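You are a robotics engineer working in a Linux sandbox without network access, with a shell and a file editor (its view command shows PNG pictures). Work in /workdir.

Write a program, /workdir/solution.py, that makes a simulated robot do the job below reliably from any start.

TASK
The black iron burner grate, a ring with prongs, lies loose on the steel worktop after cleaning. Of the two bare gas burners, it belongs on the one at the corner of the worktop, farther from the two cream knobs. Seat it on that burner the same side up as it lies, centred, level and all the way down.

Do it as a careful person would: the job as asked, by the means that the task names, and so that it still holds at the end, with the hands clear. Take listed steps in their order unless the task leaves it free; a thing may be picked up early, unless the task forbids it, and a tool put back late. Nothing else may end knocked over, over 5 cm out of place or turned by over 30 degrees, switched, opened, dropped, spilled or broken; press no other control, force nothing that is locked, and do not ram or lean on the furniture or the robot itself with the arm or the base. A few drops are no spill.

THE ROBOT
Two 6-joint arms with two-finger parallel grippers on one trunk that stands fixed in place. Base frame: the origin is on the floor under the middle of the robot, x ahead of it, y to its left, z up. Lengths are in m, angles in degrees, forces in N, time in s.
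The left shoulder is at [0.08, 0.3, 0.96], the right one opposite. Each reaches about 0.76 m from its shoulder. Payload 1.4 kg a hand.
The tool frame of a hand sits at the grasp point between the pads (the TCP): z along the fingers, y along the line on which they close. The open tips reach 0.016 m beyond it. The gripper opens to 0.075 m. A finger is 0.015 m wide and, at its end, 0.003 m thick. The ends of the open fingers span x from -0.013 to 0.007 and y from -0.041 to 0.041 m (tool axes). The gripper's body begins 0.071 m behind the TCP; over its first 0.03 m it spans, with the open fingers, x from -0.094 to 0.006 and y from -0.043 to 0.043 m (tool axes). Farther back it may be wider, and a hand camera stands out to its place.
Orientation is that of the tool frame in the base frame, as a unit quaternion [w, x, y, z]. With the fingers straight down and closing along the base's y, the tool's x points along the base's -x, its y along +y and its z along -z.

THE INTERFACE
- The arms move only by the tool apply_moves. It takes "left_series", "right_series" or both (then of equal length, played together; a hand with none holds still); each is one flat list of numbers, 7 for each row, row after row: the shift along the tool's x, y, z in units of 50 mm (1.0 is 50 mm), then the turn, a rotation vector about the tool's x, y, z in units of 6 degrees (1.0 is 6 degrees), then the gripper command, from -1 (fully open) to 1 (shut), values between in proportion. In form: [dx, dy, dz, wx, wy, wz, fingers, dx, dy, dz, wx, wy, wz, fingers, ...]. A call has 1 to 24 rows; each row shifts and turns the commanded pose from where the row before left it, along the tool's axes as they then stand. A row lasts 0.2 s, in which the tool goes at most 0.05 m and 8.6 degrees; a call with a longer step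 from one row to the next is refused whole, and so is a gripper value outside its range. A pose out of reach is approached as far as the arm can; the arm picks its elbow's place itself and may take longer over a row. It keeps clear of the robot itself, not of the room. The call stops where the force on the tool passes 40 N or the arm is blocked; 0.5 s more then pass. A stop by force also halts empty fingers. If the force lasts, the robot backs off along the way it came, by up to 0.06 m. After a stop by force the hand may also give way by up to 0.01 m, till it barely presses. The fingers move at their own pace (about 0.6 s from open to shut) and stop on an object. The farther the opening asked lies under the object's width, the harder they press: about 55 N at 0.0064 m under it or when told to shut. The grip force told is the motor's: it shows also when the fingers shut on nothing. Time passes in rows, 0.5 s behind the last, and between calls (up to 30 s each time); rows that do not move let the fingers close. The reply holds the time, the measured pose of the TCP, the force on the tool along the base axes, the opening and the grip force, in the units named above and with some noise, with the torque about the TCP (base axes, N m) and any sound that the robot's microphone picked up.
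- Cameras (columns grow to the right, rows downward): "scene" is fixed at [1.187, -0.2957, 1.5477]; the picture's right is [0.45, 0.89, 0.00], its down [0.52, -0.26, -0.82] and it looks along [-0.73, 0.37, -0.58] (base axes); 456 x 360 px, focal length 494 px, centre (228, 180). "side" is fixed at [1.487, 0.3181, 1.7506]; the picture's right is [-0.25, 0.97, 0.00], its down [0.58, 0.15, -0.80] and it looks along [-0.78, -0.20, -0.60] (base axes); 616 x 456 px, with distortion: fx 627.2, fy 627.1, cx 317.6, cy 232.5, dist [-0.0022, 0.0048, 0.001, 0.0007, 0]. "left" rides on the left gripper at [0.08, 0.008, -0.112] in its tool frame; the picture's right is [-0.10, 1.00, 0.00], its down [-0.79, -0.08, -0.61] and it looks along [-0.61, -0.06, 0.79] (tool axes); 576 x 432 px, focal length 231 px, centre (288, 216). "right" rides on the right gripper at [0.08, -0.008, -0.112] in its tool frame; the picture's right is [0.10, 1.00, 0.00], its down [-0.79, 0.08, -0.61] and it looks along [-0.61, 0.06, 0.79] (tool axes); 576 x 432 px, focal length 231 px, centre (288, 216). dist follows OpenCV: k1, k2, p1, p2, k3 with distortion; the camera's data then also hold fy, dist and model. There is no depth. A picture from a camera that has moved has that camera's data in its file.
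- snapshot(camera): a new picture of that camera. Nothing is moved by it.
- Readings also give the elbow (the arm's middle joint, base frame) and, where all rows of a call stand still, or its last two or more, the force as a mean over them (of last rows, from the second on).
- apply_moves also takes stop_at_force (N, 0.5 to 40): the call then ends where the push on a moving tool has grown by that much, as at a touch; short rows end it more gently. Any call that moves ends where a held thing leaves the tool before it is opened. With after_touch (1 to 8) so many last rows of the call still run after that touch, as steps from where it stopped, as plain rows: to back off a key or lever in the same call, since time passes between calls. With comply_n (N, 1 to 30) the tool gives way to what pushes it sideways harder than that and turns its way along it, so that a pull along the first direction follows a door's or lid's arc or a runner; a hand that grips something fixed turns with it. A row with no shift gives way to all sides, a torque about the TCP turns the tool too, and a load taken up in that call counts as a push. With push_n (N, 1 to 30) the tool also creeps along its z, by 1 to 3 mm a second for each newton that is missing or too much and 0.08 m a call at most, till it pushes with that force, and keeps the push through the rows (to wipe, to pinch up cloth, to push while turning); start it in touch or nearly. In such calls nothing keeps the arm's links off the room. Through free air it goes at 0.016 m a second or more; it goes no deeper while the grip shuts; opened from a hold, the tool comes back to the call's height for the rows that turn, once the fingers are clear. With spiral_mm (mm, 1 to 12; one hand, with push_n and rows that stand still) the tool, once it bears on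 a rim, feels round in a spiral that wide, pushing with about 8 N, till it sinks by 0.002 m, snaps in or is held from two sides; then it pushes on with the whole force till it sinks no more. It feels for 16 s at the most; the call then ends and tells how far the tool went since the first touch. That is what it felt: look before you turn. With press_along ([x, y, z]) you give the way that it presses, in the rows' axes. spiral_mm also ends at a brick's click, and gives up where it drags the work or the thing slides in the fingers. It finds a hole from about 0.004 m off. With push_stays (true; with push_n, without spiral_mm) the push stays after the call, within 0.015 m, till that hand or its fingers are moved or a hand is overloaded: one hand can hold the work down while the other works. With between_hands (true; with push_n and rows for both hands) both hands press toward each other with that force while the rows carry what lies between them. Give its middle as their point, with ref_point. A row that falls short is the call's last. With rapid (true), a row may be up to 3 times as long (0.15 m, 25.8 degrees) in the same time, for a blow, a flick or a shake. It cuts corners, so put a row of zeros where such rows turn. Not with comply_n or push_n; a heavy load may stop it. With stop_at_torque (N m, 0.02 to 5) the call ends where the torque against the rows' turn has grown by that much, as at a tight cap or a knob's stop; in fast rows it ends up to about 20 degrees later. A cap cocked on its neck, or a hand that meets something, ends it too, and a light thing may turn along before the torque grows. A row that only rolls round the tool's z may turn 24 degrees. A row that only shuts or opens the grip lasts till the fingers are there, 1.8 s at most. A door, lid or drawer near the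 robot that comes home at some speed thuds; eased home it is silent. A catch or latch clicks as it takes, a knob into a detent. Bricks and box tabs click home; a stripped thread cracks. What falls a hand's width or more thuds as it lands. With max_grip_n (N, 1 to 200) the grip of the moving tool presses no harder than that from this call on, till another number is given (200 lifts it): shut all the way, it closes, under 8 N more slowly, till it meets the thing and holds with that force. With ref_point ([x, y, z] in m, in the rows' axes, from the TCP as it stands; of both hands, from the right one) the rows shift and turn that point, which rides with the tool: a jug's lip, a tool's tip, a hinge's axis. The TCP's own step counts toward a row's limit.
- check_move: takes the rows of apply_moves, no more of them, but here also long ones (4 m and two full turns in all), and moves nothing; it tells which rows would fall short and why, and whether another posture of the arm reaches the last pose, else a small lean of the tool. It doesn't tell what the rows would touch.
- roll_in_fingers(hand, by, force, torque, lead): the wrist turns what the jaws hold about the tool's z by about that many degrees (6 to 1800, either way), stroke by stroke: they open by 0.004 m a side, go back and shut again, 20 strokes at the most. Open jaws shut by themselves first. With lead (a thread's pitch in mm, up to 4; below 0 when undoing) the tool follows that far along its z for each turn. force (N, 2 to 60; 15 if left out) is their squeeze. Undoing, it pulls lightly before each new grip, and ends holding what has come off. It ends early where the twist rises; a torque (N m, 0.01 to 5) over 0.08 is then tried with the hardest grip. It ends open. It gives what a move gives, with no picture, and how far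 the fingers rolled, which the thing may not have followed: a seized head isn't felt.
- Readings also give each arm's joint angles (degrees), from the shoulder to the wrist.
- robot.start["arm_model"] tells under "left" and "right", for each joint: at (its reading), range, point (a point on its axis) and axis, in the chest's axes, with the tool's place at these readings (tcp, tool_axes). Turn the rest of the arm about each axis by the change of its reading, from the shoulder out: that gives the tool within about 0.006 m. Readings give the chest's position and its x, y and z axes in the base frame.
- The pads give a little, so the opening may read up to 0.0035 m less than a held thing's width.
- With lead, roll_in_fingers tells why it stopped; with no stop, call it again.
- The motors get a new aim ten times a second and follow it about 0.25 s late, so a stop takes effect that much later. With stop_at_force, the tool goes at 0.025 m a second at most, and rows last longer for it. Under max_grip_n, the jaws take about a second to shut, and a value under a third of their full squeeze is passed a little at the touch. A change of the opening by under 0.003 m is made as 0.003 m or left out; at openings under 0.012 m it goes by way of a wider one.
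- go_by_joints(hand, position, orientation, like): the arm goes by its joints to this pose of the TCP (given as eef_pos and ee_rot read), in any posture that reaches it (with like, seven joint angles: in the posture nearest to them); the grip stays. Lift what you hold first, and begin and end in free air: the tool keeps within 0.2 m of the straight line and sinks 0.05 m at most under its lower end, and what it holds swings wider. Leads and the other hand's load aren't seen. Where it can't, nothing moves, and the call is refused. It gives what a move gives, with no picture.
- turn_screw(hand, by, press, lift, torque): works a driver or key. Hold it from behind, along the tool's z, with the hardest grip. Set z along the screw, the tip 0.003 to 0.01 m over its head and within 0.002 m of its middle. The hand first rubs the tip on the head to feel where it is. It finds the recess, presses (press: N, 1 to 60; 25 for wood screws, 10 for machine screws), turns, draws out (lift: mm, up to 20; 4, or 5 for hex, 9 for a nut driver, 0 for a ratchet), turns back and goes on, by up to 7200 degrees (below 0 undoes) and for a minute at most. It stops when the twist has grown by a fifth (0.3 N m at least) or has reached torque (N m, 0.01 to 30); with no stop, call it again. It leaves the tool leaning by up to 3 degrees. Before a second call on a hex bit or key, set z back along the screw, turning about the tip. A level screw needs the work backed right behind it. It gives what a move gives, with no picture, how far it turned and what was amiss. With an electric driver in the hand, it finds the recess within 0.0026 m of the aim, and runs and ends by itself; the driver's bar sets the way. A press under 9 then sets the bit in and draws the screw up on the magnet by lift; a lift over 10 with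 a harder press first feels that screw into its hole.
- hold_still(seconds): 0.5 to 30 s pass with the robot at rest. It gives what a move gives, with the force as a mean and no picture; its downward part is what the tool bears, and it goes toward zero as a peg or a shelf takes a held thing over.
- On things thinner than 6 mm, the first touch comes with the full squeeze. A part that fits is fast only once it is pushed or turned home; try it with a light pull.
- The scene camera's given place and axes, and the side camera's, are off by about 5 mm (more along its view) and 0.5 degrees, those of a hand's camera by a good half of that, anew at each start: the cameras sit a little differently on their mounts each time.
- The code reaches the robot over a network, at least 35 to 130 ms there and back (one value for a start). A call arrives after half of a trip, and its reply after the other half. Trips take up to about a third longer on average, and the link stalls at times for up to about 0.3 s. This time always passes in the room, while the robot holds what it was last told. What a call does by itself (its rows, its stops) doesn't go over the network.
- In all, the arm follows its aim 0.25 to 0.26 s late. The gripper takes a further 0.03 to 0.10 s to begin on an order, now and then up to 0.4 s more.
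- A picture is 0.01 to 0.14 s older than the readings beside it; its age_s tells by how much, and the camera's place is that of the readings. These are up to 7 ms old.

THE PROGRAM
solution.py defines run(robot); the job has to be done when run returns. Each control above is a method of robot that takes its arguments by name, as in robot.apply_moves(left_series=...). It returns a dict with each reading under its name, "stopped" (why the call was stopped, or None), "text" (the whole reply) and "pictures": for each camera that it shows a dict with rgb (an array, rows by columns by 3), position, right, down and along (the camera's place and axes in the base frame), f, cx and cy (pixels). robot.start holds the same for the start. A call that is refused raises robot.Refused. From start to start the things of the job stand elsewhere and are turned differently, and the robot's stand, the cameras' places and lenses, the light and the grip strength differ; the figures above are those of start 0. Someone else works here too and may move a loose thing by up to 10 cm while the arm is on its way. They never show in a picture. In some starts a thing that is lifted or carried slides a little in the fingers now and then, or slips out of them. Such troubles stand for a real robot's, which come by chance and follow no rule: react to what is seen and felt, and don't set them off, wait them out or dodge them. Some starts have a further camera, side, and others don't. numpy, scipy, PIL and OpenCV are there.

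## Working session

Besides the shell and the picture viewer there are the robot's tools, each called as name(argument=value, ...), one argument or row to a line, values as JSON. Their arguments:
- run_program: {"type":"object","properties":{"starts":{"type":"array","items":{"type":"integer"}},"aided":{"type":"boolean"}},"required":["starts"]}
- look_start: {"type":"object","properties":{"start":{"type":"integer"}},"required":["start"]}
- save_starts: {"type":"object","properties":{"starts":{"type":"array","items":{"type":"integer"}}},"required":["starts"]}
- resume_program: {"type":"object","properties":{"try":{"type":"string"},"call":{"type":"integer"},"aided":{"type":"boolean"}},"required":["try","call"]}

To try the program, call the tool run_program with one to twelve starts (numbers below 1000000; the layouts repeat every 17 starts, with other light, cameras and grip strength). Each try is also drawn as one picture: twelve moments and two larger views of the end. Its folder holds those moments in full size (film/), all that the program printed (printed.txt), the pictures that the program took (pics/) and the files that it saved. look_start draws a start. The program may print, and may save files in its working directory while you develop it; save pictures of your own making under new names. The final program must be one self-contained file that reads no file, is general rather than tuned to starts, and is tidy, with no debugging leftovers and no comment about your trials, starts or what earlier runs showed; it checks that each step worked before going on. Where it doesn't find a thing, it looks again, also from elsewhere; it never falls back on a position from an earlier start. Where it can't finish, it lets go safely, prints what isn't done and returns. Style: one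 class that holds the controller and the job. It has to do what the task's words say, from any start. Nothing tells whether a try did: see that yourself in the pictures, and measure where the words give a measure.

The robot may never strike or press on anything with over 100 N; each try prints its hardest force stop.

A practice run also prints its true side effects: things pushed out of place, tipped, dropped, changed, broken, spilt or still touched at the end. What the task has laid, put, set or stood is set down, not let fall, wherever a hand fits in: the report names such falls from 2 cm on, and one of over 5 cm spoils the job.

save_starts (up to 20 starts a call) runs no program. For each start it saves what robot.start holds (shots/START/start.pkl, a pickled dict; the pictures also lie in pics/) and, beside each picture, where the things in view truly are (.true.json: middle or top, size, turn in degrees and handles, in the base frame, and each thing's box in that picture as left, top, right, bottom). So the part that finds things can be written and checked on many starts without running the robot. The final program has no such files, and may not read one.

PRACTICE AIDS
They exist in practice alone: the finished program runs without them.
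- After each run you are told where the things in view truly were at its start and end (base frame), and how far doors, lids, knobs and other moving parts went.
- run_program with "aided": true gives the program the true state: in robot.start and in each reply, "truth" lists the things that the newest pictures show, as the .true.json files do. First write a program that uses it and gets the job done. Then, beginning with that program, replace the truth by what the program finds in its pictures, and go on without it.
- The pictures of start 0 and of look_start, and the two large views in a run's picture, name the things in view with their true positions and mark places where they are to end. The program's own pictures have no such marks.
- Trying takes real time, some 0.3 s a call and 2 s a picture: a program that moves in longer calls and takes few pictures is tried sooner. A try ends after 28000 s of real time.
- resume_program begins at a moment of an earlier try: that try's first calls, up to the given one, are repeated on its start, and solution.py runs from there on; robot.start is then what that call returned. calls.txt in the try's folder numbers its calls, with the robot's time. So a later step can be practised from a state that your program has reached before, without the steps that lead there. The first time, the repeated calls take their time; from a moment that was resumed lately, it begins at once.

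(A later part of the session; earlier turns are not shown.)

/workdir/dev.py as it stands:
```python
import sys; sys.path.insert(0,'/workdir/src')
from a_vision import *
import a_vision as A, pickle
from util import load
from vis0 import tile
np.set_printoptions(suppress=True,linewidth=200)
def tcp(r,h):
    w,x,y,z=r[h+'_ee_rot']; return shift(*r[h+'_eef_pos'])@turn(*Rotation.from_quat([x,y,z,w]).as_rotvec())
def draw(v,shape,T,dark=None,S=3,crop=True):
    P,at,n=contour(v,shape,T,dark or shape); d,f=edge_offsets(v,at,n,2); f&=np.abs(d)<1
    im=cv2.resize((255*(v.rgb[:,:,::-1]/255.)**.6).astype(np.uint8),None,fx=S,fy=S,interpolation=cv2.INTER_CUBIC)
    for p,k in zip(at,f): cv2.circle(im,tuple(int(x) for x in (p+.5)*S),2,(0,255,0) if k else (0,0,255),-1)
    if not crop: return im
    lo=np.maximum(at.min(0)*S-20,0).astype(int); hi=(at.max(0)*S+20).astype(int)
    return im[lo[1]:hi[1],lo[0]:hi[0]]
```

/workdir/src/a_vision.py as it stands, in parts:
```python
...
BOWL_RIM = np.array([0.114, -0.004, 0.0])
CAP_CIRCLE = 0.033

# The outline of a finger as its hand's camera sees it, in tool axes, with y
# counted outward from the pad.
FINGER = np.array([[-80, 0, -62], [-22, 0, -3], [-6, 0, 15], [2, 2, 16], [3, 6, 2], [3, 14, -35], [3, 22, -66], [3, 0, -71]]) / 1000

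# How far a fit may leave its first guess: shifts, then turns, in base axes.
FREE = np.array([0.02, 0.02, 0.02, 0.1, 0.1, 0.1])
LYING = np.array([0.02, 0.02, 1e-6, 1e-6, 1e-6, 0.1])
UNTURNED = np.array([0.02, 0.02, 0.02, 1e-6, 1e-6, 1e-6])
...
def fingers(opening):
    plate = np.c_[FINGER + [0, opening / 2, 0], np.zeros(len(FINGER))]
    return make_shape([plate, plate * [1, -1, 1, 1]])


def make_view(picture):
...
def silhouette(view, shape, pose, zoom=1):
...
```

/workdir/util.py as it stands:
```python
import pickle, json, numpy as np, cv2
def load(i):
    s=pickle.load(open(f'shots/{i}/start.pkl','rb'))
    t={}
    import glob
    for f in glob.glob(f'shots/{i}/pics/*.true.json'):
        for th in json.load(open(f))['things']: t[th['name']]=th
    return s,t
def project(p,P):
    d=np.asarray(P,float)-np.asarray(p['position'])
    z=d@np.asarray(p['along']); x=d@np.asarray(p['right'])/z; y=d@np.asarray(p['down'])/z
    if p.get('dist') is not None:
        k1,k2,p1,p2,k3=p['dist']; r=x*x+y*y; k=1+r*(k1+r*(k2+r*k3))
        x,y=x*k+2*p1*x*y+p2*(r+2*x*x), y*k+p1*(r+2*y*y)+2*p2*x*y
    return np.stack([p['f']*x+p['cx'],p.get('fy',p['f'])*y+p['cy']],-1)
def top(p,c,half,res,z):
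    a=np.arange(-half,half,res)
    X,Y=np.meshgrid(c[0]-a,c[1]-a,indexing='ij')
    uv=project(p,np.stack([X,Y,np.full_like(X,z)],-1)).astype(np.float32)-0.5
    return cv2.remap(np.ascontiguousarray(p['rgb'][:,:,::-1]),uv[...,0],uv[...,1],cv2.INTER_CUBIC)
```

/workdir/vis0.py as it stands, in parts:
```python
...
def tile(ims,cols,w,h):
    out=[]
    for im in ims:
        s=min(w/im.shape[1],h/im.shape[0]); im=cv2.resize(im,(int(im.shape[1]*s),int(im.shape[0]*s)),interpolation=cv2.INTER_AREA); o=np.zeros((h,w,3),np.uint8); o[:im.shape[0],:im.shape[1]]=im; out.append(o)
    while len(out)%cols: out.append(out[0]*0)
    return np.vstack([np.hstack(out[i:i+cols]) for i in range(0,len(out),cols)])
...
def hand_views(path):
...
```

```bash
cd /workdir; cat t_fixed.py; echo ------; cat t3.py; echo ------; cat t4.py; echo -----; cat mont.py; echo ----; cat pr.sh; echo ----; cat vis0.py | head -120
```

```text
from dev import *
import time,os
ids=[int(a) for a in sys.argv[1:]] or sorted(int(a) for a in os.listdir('shots')); R=[]
for i in ids:
    s,t=load(i); g=t['burner grate']; b=np.array(t["right burner's grate seat"]['top'])
    for c in ('scene','side'):
        if c not in s['pictures']: continue
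        v=make_view(s['pictures'][c]); t0=time.time()
        bs=find_bowls(v,UNTURNED); B=find_burner(v,UNTURNED)
        bs.sort(key=lambda b:b.pose[0,3]); w=[round(worktop_beyond(v,p.pose,q.pose),2) for p,q in(bs,bs[::-1])] if len(bs)==2 else len(bs)
        if B is None: print(i,c,'no burner'); continue
        G=find_grate(v,B.pose)
        if G is None: print(i,c,'no grate',w,B.pose[:3,3]); continue
        rel=((G.pose-B.pose)[:2,3]-(np.array(g['centre'])-b)[:2])*1000; R.append(np.r_[(B.pose[:3,3]-b)*1000,rel])
        print(i,c,np.array(w),'B',((B.pose[:3,3]-b)*1000).round(),round(heading(B.pose)/DEG),round(B.share,2),'G',rel.round(1),round((heading(G.pose)/DEG-g['yaw']+45)%90-45,1),round(G.share,2),G.count,round(time.time()-t0,1))
print(np.median(R,0),np.std(R,0))
------
from dev import *
from scipy.optimize import minimize
import os
LEVEL=np.array([0.02,0.02,0.02,1e-6,1e-6,0.1]); V=[]; dz=[]
for i in sorted(int(a) for a in os.listdir('shots')):
    s,t=load(i); g=t['burner grate']; b=np.array(t["right burner's grate seat"]['top']); G=shift(*g['centre'][:2],0.91)@turn(z=g['yaw']*DEG)
    for c in ('scene','side'):
        if c not in s['pictures']: continue
        v=make_view(s['pictures'][c]); f=fit(v,GRATE,G,LEVEL,(10,10,8,6,4,3,2,2),grate_with_bowl(G,shift(*b)))
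        B=shift(*(b+(f.pose-G)[:3,3])); r=fit(v,BOWL,B,LYING*[1,1,1,1,1,1e-5],(4,3,2,2))
        if f.share>0.6: dz.append((f.pose-G)[:3,3])
        if f.share>0.6 and r.share>0.6: V.append((v,B,r.pose,i,c))
print(len(V),np.mean(dz,0),np.std(dz,0))
a=np.arange(-0.06,0.06,0.0005); X,Y=np.meshgrid(-a,-a,indexing='ij'); ims=[]
for h in(-0.004,-0.001,0.002,0.005):
    S=[sample(v.grey,pixels(v,transform(B,np.stack([X,Y,X*0+h],-1)))) for v,B,*_ in V]; m=np.mean([s/np.percentile(s,95) for s in S],0); ims.append(cv2.cvtColor(np.uint8(np.clip(m*220,0,255)),cv2.COLOR_GRAY2BGR))
cv2.imwrite('my/a.png',tile(ims,4,300,300))
def report(name,E):
    E=np.array(E)*1000; D=np.array([(B-v.pose)[:2,3]/(v.pose-B)[2,3] for v,B,*_ in V]); ok=length(E)<8
    A_=np.c_[D[ok].ravel(),np.tile(np.eye(2),(ok.sum(),1))]; x=np.linalg.lstsq(A_,E[ok].ravel(),rcond=None)[0]; r=(E[ok].ravel()-A_@x).reshape(-1,2)
    print(name,'n',ok.sum(),'dh,bx,by',x.round(2),'std',r.std(0).round(2),'max',length(r).max().round(1)); return E
e0=report('rim',[(R-B)[:2,3] for v,B,R,*_ in V])
q=np.arange(4)*90*DEG; ang=np.arange(0,360,15)*DEG
for rc,ri,ro in [(0.032,(0.010,0.012),(0.017,0.019)),(0.032,(0.004,0.008,0.012),(0.019,0.021)),(0.033,(0.011,0.013),(0.016,0.018))]:
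  for tr in (np.sqrt,lambda g:g):
    I=(around([rc,0],q)[:,None]+around([[r,0] for r in ri],ang)).reshape(-1,3); O=(around([rc,0],q)[:,None]+around([[r,0] for r in ro],ang)).reshape(-1,3); E=[]
    for v,B,R,*_ in V:
        def f(x):
            T=shift(x[0]/1000,x[1]/1000)@B@turn(z=x[2]*DEG); return tr(sample(v.grey,pixels(v,transform(T,O)))).mean()-tr(sample(v.grey,pixels(v,transform(T,I)))).mean()
        E.append(minimize(f,[0,0,0],method='Nelder-Mead',options=dict(initial_simplex=np.vstack([np.zeros(3),2*np.eye(3)]))).x[:2]/1000)
    e1=report('caps',E)
I=(around([0.109,-0.004],q+45*DEG)[:,None]+around([[0.002,0]],ang)).reshape(-1,3); O=np.vstack([transform(turn(z=s*0.1),I) for s in(-1,1)]); E=[]
for v,B,R,*_ in V:
    def f(x):
        T=shift(x[0]/1000,x[1]/1000)@B@turn(z=x[2]*DEG); return sample(v.grey,pixels(v,transform(T,O))).mean()-sample(v.grey,pixels(v,transform(T,I))).mean()
    E.append(minimize(f,[0,0,0],method='Nelder-Mead',options=dict(initial_simplex=np.vstack([np.zeros(3),2*np.eye(3)]))).x[:2]/1000)
e2=report('clips',E); report('caps-clips',(e1-e2)/1000); report('rim-clips',(e0-e2)/1000)
------
from dev import *
from scipy.optimize import least_squares
V=[]
for i in range(20):
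    s,t=load(i)
    for h in('left','right'):
        v=make_view(s['pictures'][h]); v.pose=inverse(tcp(s,h))@v.pose; v.hidden[285:]=1; V.append([v,np.eye(4),s[h+'_grip_width'],(i,h)])
F=np.array([[-75,0,-55],[-40,0,-25],[-14,0,2],[-4,0,16],[1,2,16],[3,6,1],[3,13,-30],[3,22,-66],[3,0,-71]],float); F0=F.copy()
def segd(v,T,w,F,p):
    out=[]
    for sg in(1,-1):
        Q=pixels(v,transform(T,(F/1000+[0,w/2,0])*[1,sg,1]))[:-1]; a=Q[:-1]; d=Q[1:]-a
        t=np.clip(((p[:,None]-a)*d).sum(-1)/(d*d).sum(-1),0,1); e=p[:,None]-a-t[...,None]*d
        out.append(length(e)*np.sign(d[:,0]*e[...,1]-d[:,1]*e[...,0]))
    o=np.hstack(out); return o[np.arange(len(p)),np.abs(o).argmin(1)]
for L in(14,10,8,6,4,3,3,3,3):
    A.FINGER=F/1000; obs=[]
    for e in V:
        v,T,w,_=e; sh=fingers(w)
        if L<14: e[1]=T=fit(v,sh,np.eye(4),UNTURNED*.3,(10,8,6,4,3,2,2)).pose
        P,at,n=contour(v,sh,T,sh); d,f=edge_offsets(v,at,n,L); obs.append((at+n*d[:,None])[f])
    m=np.mean([e[1][:3,3] for e in V],0)
    for e in V: e[1]=shift(*-m)@e[1]
    W=np.ones_like(F)*0.15; W[:4,1]=10
    o=least_squares(lambda x:np.concatenate([segd(v,T,w,x.reshape(-1,3),p) for (v,T,w,_),p in zip(V,obs)]+[(x-F0.ravel())*W.ravel()]),F.ravel(),loss='soft_l1',f_scale=.5,max_nfev=8); F=o.x.reshape(-1,3); print(L,np.median(np.abs(o.fun)),m*1000)
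print(F.round(1).tolist()); A.FINGER=F/1000
R=[fit(v,fingers(w),np.eye(4),UNTURNED*.3,(10,8,6,4,3,2,2)) for v,T,w,_ in V]
X=np.array([r.pose[:3,3]@v.pose[:3,:3] for r,(v,*_) in zip(R,V)])*1000; print(X[::2].mean(0),X[1::2].mean(0),X.std(0),np.abs(X).max(0),[round(r.share,2) for r in R][:0],np.percentile([r.share for r in R],[0,10,50]),R[0].doubt)
cv2.imwrite('my/a.png',tile([draw(V[k][0],fingers(V[k][2]),R[k].pose)[::-1,::-1] for k in(0,3,np.argmin([r.share for r in R]),21)],2,800,340))
-----
import sys,cv2,numpy as np
out,cols,scale=sys.argv[1],int(sys.argv[2]),float(sys.argv[3]); ims=[]
for f in sys.argv[4:]:
    im=cv2.imread(f)
    if f.endswith(('_left.png','_right.png')): im=im[::-1,::-1]
    im=cv2.resize(im,(int(576*scale),int(432*scale)),interpolation=cv2.INTER_AREA if scale<1 else cv2.INTER_CUBIC); cv2.putText(im,f.split('/')[-1],(5,18),0,0.6,(0,255,0),1); ims.append(im)
while len(ims)%cols: ims.append(ims[0]*0)
cv2.imwrite(out,np.vstack([np.hstack(ims[i:i+cols]) for i in range(0,len(ims),cols)]))
----
sed -E 's/ q=\[[^]]*\] stop=None//; s/ right p=/ /; s/ +/ /g' $1/printed.txt | awk '/^$/{next} /^ grate/{printf "%s",$0; next} {printf "\n%s",$0}' | cut -c1-220
----
from base import *
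from scipy.ndimage import map_coordinates
class View:
    def __init__(s,p):
        s.p=p; s.rgb=np.asarray(p['rgb']); s.grey=cv2.GaussianBlur(s.rgb.astype(np.float32).mean(2),(0,0),0.6)
        A=np.array([p['right'],p['down'],p['along']],float).T; u,_,v=np.linalg.svd(A)
        s.T=pose(u@v,p['position']); s.f=np.array([p['f'],p.get('fy',p['f'])]); s.c=np.array([p['cx'],p['cy']])-0.5; s.dist=p.get('dist'); s.mask=None
    def pix(s,P):
        z=np.maximum(P[...,2],1e-3); x=P[...,0]/z; y=P[...,1]/z
        if s.dist is not None:
            k1,k2,p1,p2,k3=s.dist; r=x*x+y*y; k=1+r*(k1+r*(k2+r*k3))
            x,y=x*k+2*p1*x*y+p2*(r+2*x*x), y*k+p1*(r+2*y*y)+2*p2*x*y
        return np.stack([x,y],-1)*s.f+s.c
    def at(s,uv): return map_coordinates(s.grey,[uv[...,1],uv[...,0]],order=1,mode='nearest')
def apply(T,P): return P@T[:3,:3].T+T[:3,3]
# r, z, radius in mm
LONG=np.array([[42.9,19.9,3.2],[96,20.3,3.3],[133.4,20.1,3.3],[138.1,16,3.3],[138.8,5,2.9],[135.8,3.8,3.2],[117.8,9.9,3.1],[94,4.6,3.5],[88.3,7.2,3.2],[69,14,2.5]])
SHORT=np.array([[66.5,19.6,3.0],[96,20,3.7],[115,19,4.0],[118,11.3,3.4],[93.2,4,2.9],[88,7.3,2.5]])
RING=np.array([95.3,4.9,3.6])
def counts(P): return [max(1,int(round(np.linalg.norm((a-b)[:2])/3))) for a,b in zip(P,np.roll(P,-1,0))]
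CL,CS=counts(LONG),counts(SHORT)
def model(long=LONG,short=SHORT,ring=RING):
    C=[];Tn=[];Rr=[];polys=[]
    for k in range(8):
        P=(long if k%2 else short)/1000; a=k*np.pi/4; B=np.array([[np.cos(a),np.sin(a),0],[0,0,1]])
        polys.append(P[:,:2]@B)
        for p,q,n in zip(P,np.roll(P,-1,0),CL if k%2 else CS):
            S=p+((np.arange(n)+.5)/n)[:,None]*(q-p); C.append(S[:,:2]@B); Rr.append(S[:,2]); Tn.append(np.tile(unit((q-p)[:2]@B),(n,1)))
        d=np.roll(P,-1,0)[:,:2]-P[:,:2]; d/=np.linalg.norm(d,axis=1)[:,None]; d=d+np.roll(d,1,0); d/=np.linalg.norm(d,axis=1)[:,None]
        C.append(P[:,:2]@B); Rr.append(P[:,2]); Tn.append(d@B)
    a=np.radians(np.arange(0,360,1.5)); C.append(np.c_[ring[0]*np.cos(a),ring[0]*np.sin(a),a*0+ring[1]]/1000); Tn.append(np.c_[-np.sin(a),np.cos(a),a*0]); Rr.append(a*0+ring[2]/1000)
    C=np.vstack(C); use=np.ones(len(C),bool); use[-len(a):]=np.abs((np.degrees(a)+22.5)%45-22.5)>8
    return C,np.vstack(Tn),np.concatenate(Rr),polys,use
def contour(v,T,M):
    C,Tn,Rr,polys,use=M
    P=apply(T,C); n=np.cross(Tn@T[:3,:3].T,P); l=np.linalg.norm(n,axis=1); n/=l[:,None]
    ok=use&(l/np.linalg.norm(P,axis=1)>0.25)
    n=np.vstack([n,-n]); E=np.vstack([P,P])+n*np.r_[Rr,Rr][:,None]
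    uv=v.pix(E); d=v.pix(E+n*1e-4)-uv; t=v.pix(E+1e-4*np.vstack([Tn,Tn])@T[:3,:3].T)-uv
    m=np.c_[-t[:,1],t[:,0]]; m*=(np.sign((m*d).sum(1))/(np.linalg.norm(m,axis=1)+1e-12))[:,None]
    return E,uv,m,np.r_[ok,ok]&(E[:,2]>0.03)
def silhouette(v,T,M,S=3):
    C,Tn,Rr,polys,use=M; h,w=v.grey.shape; im=np.zeros((h*S,w*S),np.uint8); P=apply(T,C)
    fx=lambda P: np.round(np.clip((v.pix(P)+.5)*S-.5,-1e4,1e4)*8).astype(np.int32)
    for p in polys: cv2.fillPoly(im,[fx(apply(T,p))],1,shift=3)
    for c,r,z in zip(fx(P),Rr,P[:,2]):
        if z>0.03: cv2.circle(im,(int(c[0]),int(c[1])),int(r/z*v.f[0]*S*8),1,-1,shift=3)
    return im
def look(im,uv,S=1):
    i=np.floor((uv+.5)*S).astype(int); h,w=im.shape; ins=(i[...,0]>=0)&(i[...,0]<w)&(i[...,1]>=0)&(i[...,1]<h)
    return np.where(ins,im[np.clip(i[...,1],0,h-1),np.clip(i[...,0],0,w-1)],1)>0
def edges(v,uv,m,L):
    s=np.arange(-L-1,L+1.01,0.5); pr=v.at(uv[:,None]+m[:,None]*s[None,:,None])
    g=pr[:,3:-1]-pr[:,1:-3]; s=s[2:-2]; rel=(pr[:,4:]-pr[:,:-4])/(pr[:,4:]+8)
    pk=np.zeros_like(g,bool); pk[:,1:-1]=(g[:,1:-1]>=g[:,2:])&(g[:,1:-1]>g[:,:-2])
    sc=np.where(pk&(rel>0.2),g*np.exp(-0.5*(s/L)**2),0); j=sc.argmax(1); i=np.arange(len(j)); ok=sc[i,j]>0; j=np.clip(j,1,len(s)-2)
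    a,b,c=g[i,j-1],g[i,j],g[i,j+1]
    return s[j]+0.25*(a-c)/np.minimum(a-2*b+c,-1e-6)*ok,ok
def match(v,T,M,L):
    E,uv,m,ok=contour(v,T,M); sil=silhouette(v,T,M)
    ok&=~look(sil,uv+m*1.0,3)&~look(sil,uv+m*2.5,3)
    if v.mask is not None: ok&=~look(v.mask,uv)
    idx=np.flatnonzero(ok); d,f=edges(v,uv[idx],m[idx],L)
    return idx,d,f,E,uv,m
def track(v,T,M,Ls,sig=(0.02,0.1)):
    T0=T.copy()
    for L in Ls:
        idx,d,f,E,uv,m=match(v,T,M,L); i=idx[f]; d=d[f]
        G=np.stack([((v.pix(E[i]+e*1e-5)-uv[i])*m[i]).sum(1)/1e-5 for e in np.eye(3)],1)
        J=np.c_[G,np.cross(E[i]-T[:3,3],G)]; x=np.zeros(6)
        W=np.diag(1/np.repeat(sig,3)**2)*L**2; e=np.r_[(T0-T)[:3,3],rotvec(T0[:3,:3]@T[:3,:3].T)]
        for _ in range(5):
            w=1/(1+((d-J@x)/(L/3))**2); x=np.linalg.solve(J.T@(J*w[:,None])+W,J.T@(w*d)+W@e)
        T=pose(rot(x[3:])@T[:3,:3],T[:3,3]+x[:3])
    r=d-J@x
    return T,(np.abs(r)<1).sum()/max(1,len(idx)),np.median(np.abs(r))
def draw(v,T,M,S=3):
    idx,d,f,E,uv,m=match(v,T,M,2); im=cv2.resize((255*(v.rgb[:,:,::-1]/255.)**.6).astype(np.uint8),None,fx=S,fy=S,interpolation=cv2.INTER_CUBIC)
    for p,k in zip(uv[idx],f): cv2.circle(im,tuple(int(x) for x in (p+.5)*S),1,(0,255,0) if k else (0,0,255),-1)
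    lo=np.maximum(uv[idx].min(0)*S-20,0).astype(int); hi=(uv[idx].max(0)*S+20).astype(int)
    return im[lo[1]:hi[1],lo[0]:hi[0]]
def tile(ims,cols,w,h):
    out=[]
    for im in ims:
        s=min(w/im.shape[1],h/im.shape[0]); im=cv2.resize(im,(int(im.shape[1]*s),int(im.shape[0]*s)),interpolation=cv2.INTER_AREA); o=np.zeros((h,w,3),np.uint8); o[:im.shape[0],:im.shape[1]]=im; out.append(o)
    while len(out)%cols: out.append(out[0]*0)
    return np.vstack([np.hstack(out[i:i+cols]) for i in range(0,len(out),cols)])
def tcp(r,h):
    w,x,y,z=r[h+'_ee_rot']; return pose(Rot.from_quat([x,y,z,w]).as_matrix(),r[h+'_eef_pos'])
def hand_mask(v,H,width,grow=7):
    m=np.zeros(v.grey.shape,np.uint8); X=np.linalg.inv(v.T)@H
    parts=[[(x,y,z) for x in(-0.094,0.0) for y in(-0.043,0.043) for z in(-0.075,-0.16)]]
    for s in(-1,1):
        parts.append([(x,s*(width/2+y),z) for z,xs,t in((0.018,(-0.006,0.006),0.003),(-0.066,(-0.09,0.004),0.024),(-0.085,(-0.09,0.004),0.024)) for x in xs for y in(0,t)])
    for p in parts: cv2.fillConvexPoly(m,cv2.convexHull(v.pix(apply(X,np.array(p))).astype(np.int32)),1)
    v.mask=cv2.dilate(m,np.ones((2*grow+1,)*2,np.uint8))
def hand_views(path):
    log=pickle.load(open(path,'rb')); out=[]
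    for tag,c,r in log:
        if 'time' in r: last=r; lt=tag
        for h in('left','right'):
            if h in r['pictures']:
                v=View(r['pictures'][h]); v.H=tcp(last,h); hand_mask(v,v.H,last[h+'_grip_width']); v.tag=lt+':'+h; v.r=r; out.append(v)
    return out
```

```bash
cd /workdir; python mont.py my/a.png 2 1.2 start0/pics/000_scene.png start0/pics/000_side.png shots/5/pics/*scene.png shots/5/pics/*side.png 2>&1 | tail -3; ls shots/5/pics; python - <<'E'
from dev import *
for i in range(20):
    s,t=load(i); g=t['burner grate']; b=t["right burner's grate seat"]['top']
    print(i,list(s['pictures']),g['centre'][:2],g['yaw'],b[:2],s['right_eef_pos'],s['chest position'],np.round(s['pictures']['scene']['position'],2))
print(s.keys()); print(s['arm_model']['left']); print(t)
E
```

```text
000_left.json
000_left.png
000_left.true.json
000_right.json
000_right.png
000_right.true.json
000_scene.json
000_scene.png
000_scene.true.json
000_side.json
000_side.png
000_side.true.json
0 ['scene', 'right', 'left', 'side'] [0.615, -0.113] -146.0 [0.629, 0.207] [0.3983, -0.2979, 0.8856] [0.0, 0.0002, 0.9601] [ 1.19 -0.3   1.55]
1 ['scene', 'right', 'left', 'side'] [0.595, -0.207] 61.0 [0.629, 0.107] [0.3059, -0.2998, 0.8837] [0.0001, -0.0002, 0.9599] [ 0.09 -0.39  1.7 ]
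2 ['scene', 'right', 'left', 'side'] [0.6, -0.106] 3.0 [0.629, 0.107] [0.3974, -0.2996, 0.8848] [-0.0001, -0.0001, 0.9601] [0.16 0.51 1.59]
3 ['scene', 'right', 'left', 'side'] [0.572, -0.08] -176.0 [0.629, 0.157] [0.3974, -0.3006, 0.8849] [-0.0001, 0.0001, 0.9599] [1.16 0.77 1.65]
4 ['scene', 'right', 'left', 'side'] [0.558, -0.156] 96.0 [0.629, 0.107] [0.3064, -0.2999, 0.8841] [0.0001, 0.0003, 0.9599] [0.28 0.54 1.68]
5 ['scene', 'right', 'left', 'side'] [0.678, -0.224] -165.0 [0.679, 0.107] [0.3986, -0.3013, 0.884] [0.0001, 0.0002, 0.96] [1.4  0.69 1.66]
6 ['scene', 'right', 'left', 'side'] [0.628, -0.179] 158.0 [0.629, 0.107] [0.3973, -0.3032, 0.8852] [0.0, -0.0001, 0.96] [ 0.98 -0.59  1.56]
7 ['scene', 'right', 'left', 'side'] [0.582, -0.121] 111.0 [0.629, 0.157] [0.394, -0.3028, 0.8852] [0.0, 0.0001, 0.96] [0.09 0.61 1.96]
8 ['scene', 'right', 'left', 'side'] [0.562, -0.128] -11.0 [0.629, 0.107] [0.3978, -0.3006, 0.8849] [0.0, -0.0001, 0.9599] [0.29 0.56 1.62]
9 ['scene', 'right', 'left', 'side'] [0.596, -0.1] 17.0 [0.629, 0.107] [0.4005, -0.3035, 0.8881] [0.0001, -0.0, 0.9599] [0.17 0.41 1.67]
10 ['scene', 'right', 'left', 'side'] [0.576, -0.171] -77.0 [0.629, 0.057] [0.3975, -0.3014, 0.8846] [-0.0001, 0.0, 0.96] [ 0.23 -0.41  1.72]
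11 ['scene', 'right', 'left', 'side'] [0.608, -0.162] 117.0 [0.629, 0.057] [0.3976, -0.2998, 0.8853] [0.0001, 0.0001, 0.9601] [ 0.15 -0.42  1.67]
12 ['scene', 'right', 'left', 'side'] [0.572, -0.093] -148.0 [0.629, 0.157] [0.3986, -0.3009, 0.8853] [-0.0, 0.0001, 0.9601] [1.24 0.73 1.64]
13 ['scene', 'right', 'left', 'side'] [0.595, -0.159] -32.0 [0.629, 0.057] [0.3977, -0.3036, 0.8853] [-0.0, 0.0, 0.96] [0.21 0.56 1.57]
14 ['scene', 'right', 'left', 'side'] [0.675, -0.17] -151.0 [0.679, 0.157] [0.3976, -0.3017, 0.8845] [0.0, -0.0001, 0.96] [0.51 0.59 1.68]
15 ['scene', 'right', 'left', 'side'] [0.686, -0.162] -117.0 [0.679, 0.157] [0.3962, -0.3026, 0.8845] [0.0, 0.0001, 0.9598] [0.18 0.53 1.58]
16 ['scene', 'right', 'left', 'side'] [0.598, -0.068] 47.0 [0.629, 0.157] [0.3986, -0.2973, 0.8855] [-0.0001, -0.0, 0.9599] [0.07 0.56 1.98]
17 ['scene', 'right', 'left', 'side'] [0.615, -0.113] -146.0 [0.629, 0.207] [0.3982, -0.3008, 0.885] [-0.0001, -0.0, 0.9601] [0.16 0.83 2.34]
18 ['scene', 'right', 'left', 'side'] [0.595, -0.207] 61.0 [0.629, 0.107] [0.3057, -0.3023, 0.8842] [-0.0, -0.0001, 0.9601] [1.56 0.21 1.64]
19 ['scene', 'right', 'left', 'side'] [0.6, -0.106] 3.0 [0.629, 0.107] [0.3972, -0.3008, 0.8848] [0.0, -0.0002, 0.9598] [0.17 0.35 1.71]
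dict_keys(['stopped', 'text', 'time', 'left_eef_pos', 'left_ee_rot', 'left_contact_force', 'left_ft_torque', 'left_grip_width', 'left_grasp_force', 'left_joint angles', 'left_elbow', 'right_eef_pos', 'right_ee_rot', 'right_contact_force', 'right_ft_torque', 'right_grip_width', 'right_grasp_force', 'right_joint angles', 'right_elbow', 'chest position', 'chest axes', 'pictures', 'arm_model'])
{'at': [0.02, 26.71, 0.0, 93.11, 59.95, 90.39, -0.33], 'range': [[-148.0, 173.0], [-88.0, 118.0], [0.0, 0.0], [2.0, 175.0], [-88.0, 88.0], [2.0, 178.0], [-118.0, 118.0]], 'point': [[0.06, 0.3, -0.0409], [0.08, 0.3, 0.0], [0.08, 0.3, 0.0], [0.1987, 0.2999, 0.2358], [0.4411, 0.2998, 0.166], [0.4809, 0.2998, 0.0922], [0.4415, 0.3001, 0.0567]], 'axis': [[0.0, 0.0, -1.0], [0.0004, 1.0, 0.0], [0.0, 0.0, 0.0], [0.0004, 1.0, 0.0], [0.0004, 1.0, 0.0], [1.0, -0.0004, 0.0041], [-0.0041, -0.0067, 1.0]], 'slides': [False, False, False, False, False, False, False], 'tcp': [0.398, 0.3012, -0.0744], 'tool_axes': [[-1.0, 0.0062, -0.004], [0.0062, 1.0, 0.0068], [0.0041, 0.0067, -1.0]]}
{'burner grate': {'name': 'burner grate', 'centre': [0.6, -0.106, 0.922], 'size': [0.242, 0.242, 0.024], 'yaw': 3.0, 'tilt': 0, 'foot_top_z': [0.91, 0.933], 'box': [0, 373, 88, 432]}, "right burner's grate seat": {'name': "right burner's grate seat", 'top': [0.629, 0.107, 0.91], 'size': [0.04, 0.04], 'yaw': -180.0}, 'oven temperature dial': {'name': 'oven temperature dial', 'centre': [0.611, 0.22, 0.726], 'handles': [[0.611, 0.223, 0.726]], 'moves': 'turns', 'axis': [0.0, -1.0, 0.0], 'pivot': [0.611, 0.209, 0.726], 'now': 0.0, 'shut_open': [0.0, 260.0], 'box': [246, 249, 264, 274]}, 'drip bowl': {'name': 'drip bowl', 'centre': [0.629, 0.107, 0.893], 'size': [0.228, 0.228, 0.025], 'yaw': -180.0, 'tilt': 0, 'foot_top_z': [0.881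, 0.906], 'box': [27, 344, 212, 418]}}
```

View /workdir/my/a.png

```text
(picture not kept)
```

```bash
cd /workdir; cat t5.py; echo -----; cat kin2.py | head -80; echo ----; bash pr.sh runs/004_start1 | head -40
```

```text
from dev import *
JOINT_AXES=np.eye(3)[[2,1,1,1,0,2]]; WEIGHT=7.3
exec(open('src/b_arm.py').read())
s,t=load(1); arm=arm_geometry(s['arm_model']['right'],s['chest position']); print(arm)
for tag,c,r in pickle.load(open('runs/004_start1/log.pkl','rb'))[:30]:
    if 'time' not in r: continue
    T=tcp(r,'right'); q,m=joints_for(arm,T); qc,_=joints_for(arm,c['right']); assert np.abs(joint_frames(arm,q)[-1]-T).max()<1e-6
    g=[x for x in r['truth'] if x['name']=='burner grate'][0]
    print(tag.ljust(5),((qc-q)/DEG).round(1),load_torques(arm,q,np.array(g['centre'])).round(2) if tag in('lift','hold') else '')
-----
from base import *
L1,L2,L3,OFF=0.264,0.2522,0.074,0.02; WR=np.array([-0.044,0,-0.1663])
def ik(T,base):
    R=T[:3,:3]; W=T[:3,3]+R@WR-base; a=np.arctan2(W[1],W[0]); Rl=rot([0,0,-a])@R; z=Rl[:,2]
    pitch=np.arctan2(z[0],z[2])%(2*np.pi); side=-np.arcsin(z[1]); roll=np.arctan2(Rl[1,0],Rl[1,1])
    r=np.hypot(*W[:2])-OFF-L3*np.sin(pitch); h=W[2]-L3*np.cos(pitch); d=np.hypot(r,h)
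    e=np.arccos(np.clip((d*d-L1*L1-L2*L2)/(2*L1*L2),-1,1)); s=np.arctan2(r,h)-np.arctan2(L2*np.sin(e),L1+L2*np.cos(e))
    return np.degrees([a,s,e,pitch-s-e,side,roll]),L1+L2-d
if __name__=='__main__':
    from util import load
    B={'left':np.array([.06,.3,.96]),'right':np.array([.06,-.3,.96])}
    s,t=load(0); w,x,y,z=s['left_ee_rot']; print(ik(pose(Rot.from_quat([x,y,z,w]).as_matrix(),s['left_eef_pos']),B['left']))
    def best(h,c,yaw,tilt,lift=0.025):
        o=[]
        for k in range(4):
            for sd in(1,-1):
                b=yaw+90*k; q,m=ik(pose(tool(b+90*sd,tilt),[c[0]+.0925*np.cos(np.radians(b)),c[1]+.0925*np.sin(np.radians(b)),.928+lift]),B[h])
                if abs(q[5])<110 and q[3]<92: o.append(m)
        return int(1000*max(o)) if o else -999
    for i in range(17):
        s,t=load(i); g=t['burner grate']; b=t["right burner's grate seat"]['top']
        print(i,g['centre'][:2],b[:2],'pickR',[best('right',g['centre'],g['yaw'],a) for a in(35,40,45)],'pickL',[best('left',g['centre'],g['yaw'],a) for a in(35,40,45)],'putL',[best('left',b,0,a) for a in(35,40,45)],[best('left',b,y,45) for y in(10,20,30)],'putR',best('right',b,0,45))
----

up t=1.4 left p=[0.3969 0.296 1.002 ] dp=[-1.2 -1.2 -2.3] dr=[ 0. 0.3 -0.1] F=[-7.0, -0.1, -5.4] M=[-0.01, -0.05, -0.03] w=0.0751 g=0.1
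up t=1.4 [ 0.3059 -0.2998 1. ] dp=[ 0. 0. -3.7] dr=[-0. 0.6 -0. ] F=[-2.1, -0.9, -3.5] M=[0.03, -0.07, -0.02] w=0.0751 g=0.0 grate [0.595, -0.207, 0.922] 61.0 0 [0.91, 0.933]
===== end 0.0925 30
pre t=3.9 [ 0.546 -0.2896 0.9931] dp=[-4.2 -1.7 1.4] dr=[0.1 0.3 0.3] F=[-10.8, -2.4, -5.3] M=[0.07, 0.06, 0.05] w=0.0751 g=0.1 grate [0.595, -0.207, 0.922] 61.0 0 [0.91, 0.933]
 see 0.74 [ 0.5922 -0.2084 0.9048] tcp in grate r,z 0.0957 0.0859 tilt 31.2
pre2 t=5.7 [ 0.5524 -0.289 0.955 ] dp=[-1. -1. 6.3] dr=[ 0.3 -0.6 -0.4] F=[-6.0, -0.1, 0.8] M=[0.04, 0.08, -0.01] w=0.0751 g=0.0 grate [0.595, -0.207, 0.922] 61.0 0 [0.91, 0.933]
pre2 t=6.5 [ 0.55 -0.2892 0.9512] dp=[-0.2 -0.4 7.4] dr=[ 0.1 -0.7 -0.4] F=[-0.9, -0.1, 2.2] M=[0.05, 0.04, -0.01] w=0.0751 g=0.1 grate [0.595, -0.207, 0.922] 61.0 0 [0.91, 0.933]
 see 0.68 [ 0.593 -0.208 0.9048] tcp in grate r,z 0.0932 0.0436 tilt 30.2
at t=8.0 [ 0.5501 -0.2893 0.9251] dp=[-0.2 -0.4 6.9] dr=[ 0.1 -0.7 -0.3] F=[-9.9, -1.3, -2.4] M=[0.04, -0.13, -0.06] w=0.0751 g=0.1 grate [0.595, -0.207, 0.922] 61.0 0 [0.91, 0.933]
 see 0.62 [ 0.5939 -0.2078 0.9047] tcp in grate r,z 0.0931 0.0176 tilt 30.1
shut t=9.7 [ 0.5514 -0.2886 0.925 ] dp=[1.1 0.3 6.8] dr=[ 0.5 -1. -0.2] F=[-2.9, -0.3, 1.8] M=[0.26, -0.25, 0.05] w=0.0572 g=51.8 grate [0.595, -0.207, 0.922] 61.0 0 [0.91, 0.933]
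 see 0.64 [ 0.5937 -0.2086 0.9049] tcp in grate r,z 0.091 0.0175 tilt 30.1
lift t=11.1 [ 0.5506 -0.2887 0.9263] dp=[ 0.3 0.2 -1.9] dr=[ 0.6 -0.4 -0.2] F=[-6.2, -1.0, -3.9] M=[0.09, -0.2, -0.07] w=0.0572 g=51.9 grate [0.594, -0.207, 0.922] 61.0 0 [0.91, 0.934]
lift t=12.3 [ 0.543 -0.2904 0.9324] dp=[ -8.1 -1.6 -14.5] dr=[ 0. 2.8 -0.4] F=[-5.2, -0.7, -6.0] M=[0.01, -0.09, -0.08] w=0.0572 g=51.8 grate [0.586, -0.209, 0.925] 60.0 2 [0.909, 0.941]
lift t=13.8 [ 0.5402 -0.2919 0.9373] dp=[-19.3 -4.9 -32.2] dr=[-1.4 7. -0.1] F=[-11.1, -1.5, -10.2] M=[-0.36, 0.08, -0.04] w=0.0572 g=51.9 grate [0.583, -0.212, 0.927] 61.0 3 [0.908, 0.946]
lift t=15.2 [ 0.5463 -0.2918 0.9576] dp=[-24.4 -8.1 -39.6] dr=[-2.9 9.2 0.6] F=[7.6, 1.2, -4.7] M=[-0.53, 0.4, -0.01] w=0.0572 g=52.2 grate [0.588, -0.212, 0.948] 61.0 3 [0.928, 0.967]
lift t=16.5 [ 0.5511 -0.2899 0.9708] dp=[-24.7 -9.4 -43.8] dr=[-3.4 10.1 0.8] F=[-4.9, -0.9, -10.0] M=[-0.65, 0.29, 0.05] w=0.0572 g=52.5 grate [0.594, -0.21, 0.964] 61.0 2 [0.946, 0.981]
lift t=17.5 [ 0.5516 -0.2893 0.9847] dp=[-24.5 -10.1 -44.1] dr=[-3.5 10.2 0.6] F=[3.8, 0.5, -6.6] M=[-0.63, 0.34, -0.03] w=0.0572 g=51.6 grate [0.595, -0.209, 0.978] 61.0 2 [0.961, 0.995]
lift t=18.6 [ 0.5529 -0.2882 1.0004] dp=[-23. -9.7 -38.7] dr=[-3.6 9.1 0.6] F=[-8.2, -0.6, -11.3] M=[-0.65, 0.24, -0.02] w=0.0572 g=52.2 grate [0.596, -0.209, 0.996] 61.0 3 [0.977, 1.015]
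 see 0.76 [ 0.5967 -0.2086 0.9818] tcp in grate r,z 0.0911 0.0175 tilt 27.8
hold t=24.7 [ 0.5531 -0.2882 1.0008] dp=[-22.8 -9.7 -38.3] dr=[-3.6 9.1 0.6] F=[-5.4, -0.5, -9.9] M=[-0.57, 0.24, 0.01] w=0.0572 g=52.4 grate [0.597, -0.208, 0.996] 61.0 3 [0.977, 1.016]
 see 0.75 [ 0.5968 -0.2084 0.9822] tcp in grate r,z 0.0912 0.0176 tilt 27.7
down t=29.4 [ 0.5459 -0.2884 0.9256] dp=[-4.4 0.5 7.4] dr=[0.5 0.5 0.2] F=[3.7, 1.3, 6.3] M=[0.02, -0.01, -0.03] w=0.0572 g=52.2 grate [0.588, -0.206, 0.922] 61.0 0 [0.91, 0.934]
open t=31.6 [ 0.5453 -0.2889 0.9259] dp=[-5. -0. 7.7] dr=[0.5 0.6 0.2] F=[-0.3, -0.2, 0.5] M=[0.01, -0.1, -0.01] w=0.0748 g=0.0 grate [0.588, -0.206, 0.922] 61.0 0 [0.91, 0.933]
away t=32.9 [ 0.549 -0.2888 1.0005] dp=[-1.3 0.1 2.3] dr=[ 0.4 -0.6 0.2] F=[-8.7, -1.1, -4.3] M=[0.01, -0.08, 0.03] w=0.0751 g=0.1 grate [0.588, -0.206, 0.922] 61.0 0 [0.91, 0.933]
===== flat 0.086 42
pre t=35.2 [ 0.5069 -0.232 0.9833] dp=[ 0.3 -2.2 -2.4] dr=[ 0. 0.5 -0.8] F=[8.1, -0.6, 1.7] M=[-0.03, 0.14, -0.07] w=0.0297 g=0.1 grate [0.588, -0.206, 0.922] 61.0 0 [0.91, 0.933]
 see 0.8 [ 0.5897 -0.2057 0.9068] tcp in grate r,z 0.0882 0.075 tilt 42.1
pre2 t=37.0 [ 0.508 -0.2298 0.9616] dp=[ 0.4 -0.9 8. ] dr=[ 0. -0.7 -0.4] F=[2.4, -0.2, 3.7] M=[-0.02, 0.15, -0.06] w=0.0297 g=0.2 grate [0.588, -0.206, 0.922] 61.0 0 [0.91, 0.933]
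pre2 t=37.8 [ 0.5069 -0.2306 0.9485] dp=[-0.5 -0.3 5.2] dr=[ 0.1 -0.5 -0.1] F=[0.7, 0.2, 2.0] M=[0.0, 0.02, 0.01] w=0.0297 g=0.0 grate [0.588, -0.206, 0.922] 61.0 0 [0.91, 0.933]
 see 0.78 [ 0.5906 -0.2069 0.906 ] tcp in grate r,z 0.0876 0.0412 tilt 41.7
at t=39.5 [ 0.5094 -0.2315 0.925 ] dp=[0.2 0.2 4.9] dr=[ 0. -0.5 0.2] F=[4.2, 1.6, 2.2] M=[-0.08, 0.1, 0.01] w=0.0297 g=0.0 grate [0.588, -0.206, 0.922] 61.0 0 [0.91, 0.933]
 see 0.68 [ 0.5912 -0.207 0.9058] tcp in grate r,z 0.0856 0.0185 tilt 41.6
shut t=41.2 [ 0.5088 -0.2311 0.9241] dp=[-0.4 0.6 4. ] dr=[ 0. -0.3 0.1] F=[-2.7, 0.6, 0.3] M=[0.14, 0.07, 0.02] w=0.0057 g=51.8 grate [0.588, -0.206, 0.922] 61.0 0 [0.91, 0.934]
 see 0.76 [ 0.5908 -0.2073 0.9056] tcp in grate r,z 0.0856 0.0175 tilt 41.6
lift t=42.5 [ 0.5075 -0.2312 0.9259] dp=[-1.7 0.5 -4.2] dr=[0.1 0.2 0. ] F=[1.4, 1.1, -1.8] M=[0.12, -0.19, -0.03] w=0.0057 g=51.7 grate [0.587, -0.207, 0.922] 61.0 0 [0.909, 0.935]
lift t=43.8 [ 0.5033 -0.2318 0.9321] dp=[ -7.2 -0.2 -16.2] dr=[-0.1 2.5 -0. ] F=[-1.3, -0.6, -5.6] M=[0.02, -0.22, 0.03] w=0.0057 g=52.0 grate [0.583, -0.207, 0.925] 61.0 2 [0.907, 0.943]
lift t=45.0 [ 0.5007 -0.2322 0.9376] dp=[-15.3 -1.3 -32.7] dr=[-0.5 5.9 -0. ] F=[2.2, 0.7, -6.7] M=[0.03, -0.03, -0.03] w=0.0057 g=52.3 grate [0.58, -0.208, 0.928] 61.0 3 [0.907, 0.95]
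lift t=46.4 [ 0.4959 -0.234 0.9475] dp=[-28.2 -4.2 -49.3] dr=[-1.3 10.5 -0.1] F=[-3.2, 0.8, -10.1] M=[0.02, 0.23, 0.0] w=0.0059 g=52.4 grate [0.574, -0.21, 0.934] 61.0 6 [0.906, 0.963]
```

```bash
cd /workdir; python - <<'E'
import re
s=open('src/a_vision.py').read()
s=s.replace('''CAP_CIRCLE = 0.033
''','''CAP = np.array([0.032, -0.0024])
''')
a=s.index('FINGER = np.array'); b=s.index('# How far a fit')
s=s[:a]+'''FINGER = np.array([
    [-74.7, 0.0, -55.4], [-40.9, 1.3, -26.4], [-17.4, 0.0, 1.2], [-5.1, 0.0, 14.7],
    [3.5, 0.8, 17.2], [7.0, 1.6, 15.5], [6.6, 7.1, -12.7], [8.4, 21.4, -51.6]]) / 1000

'''+s[b:]
s=s.replace('''LYING = np.array''','''LEVEL = np.array([0.02, 0.02, 0.02, 1e-6, 1e-6, 0.1])
LYING = np.array''')
open('src/a_vision.py','w').write(s)
E
python - <<'E'
from dev import *
from vis0 import hand_views
V=hand_views('runs/004_start1/log.pkl'); ims=[]
for o in [V[0],V[2],V[4],V[6]]:
    v=make_view(o.p); w=0.075 if o in V[:3] else 0.057 if o is V[4] else 0.03
    im=(255*(v.rgb[:,:,::-1]/255.)**.6).astype(np.uint8).copy()
    for m,c in((silhouette(v,fingers(w),o.H),(0,255,0)),(o.mask,(0,0,255))):
        cv2.drawContours(im,cv2.findContours(m,cv2.RETR_LIST,cv2.CHAIN_APPROX_NONE)[0],-1,c,1)
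    cv2.line(im,(0,285),(575,285),(255,0,0)); ims.append(im[::-1,::-1])
cv2.imwrite('my/a.png',tile(ims,2,720,540))
E
```

```text
(no output)
```

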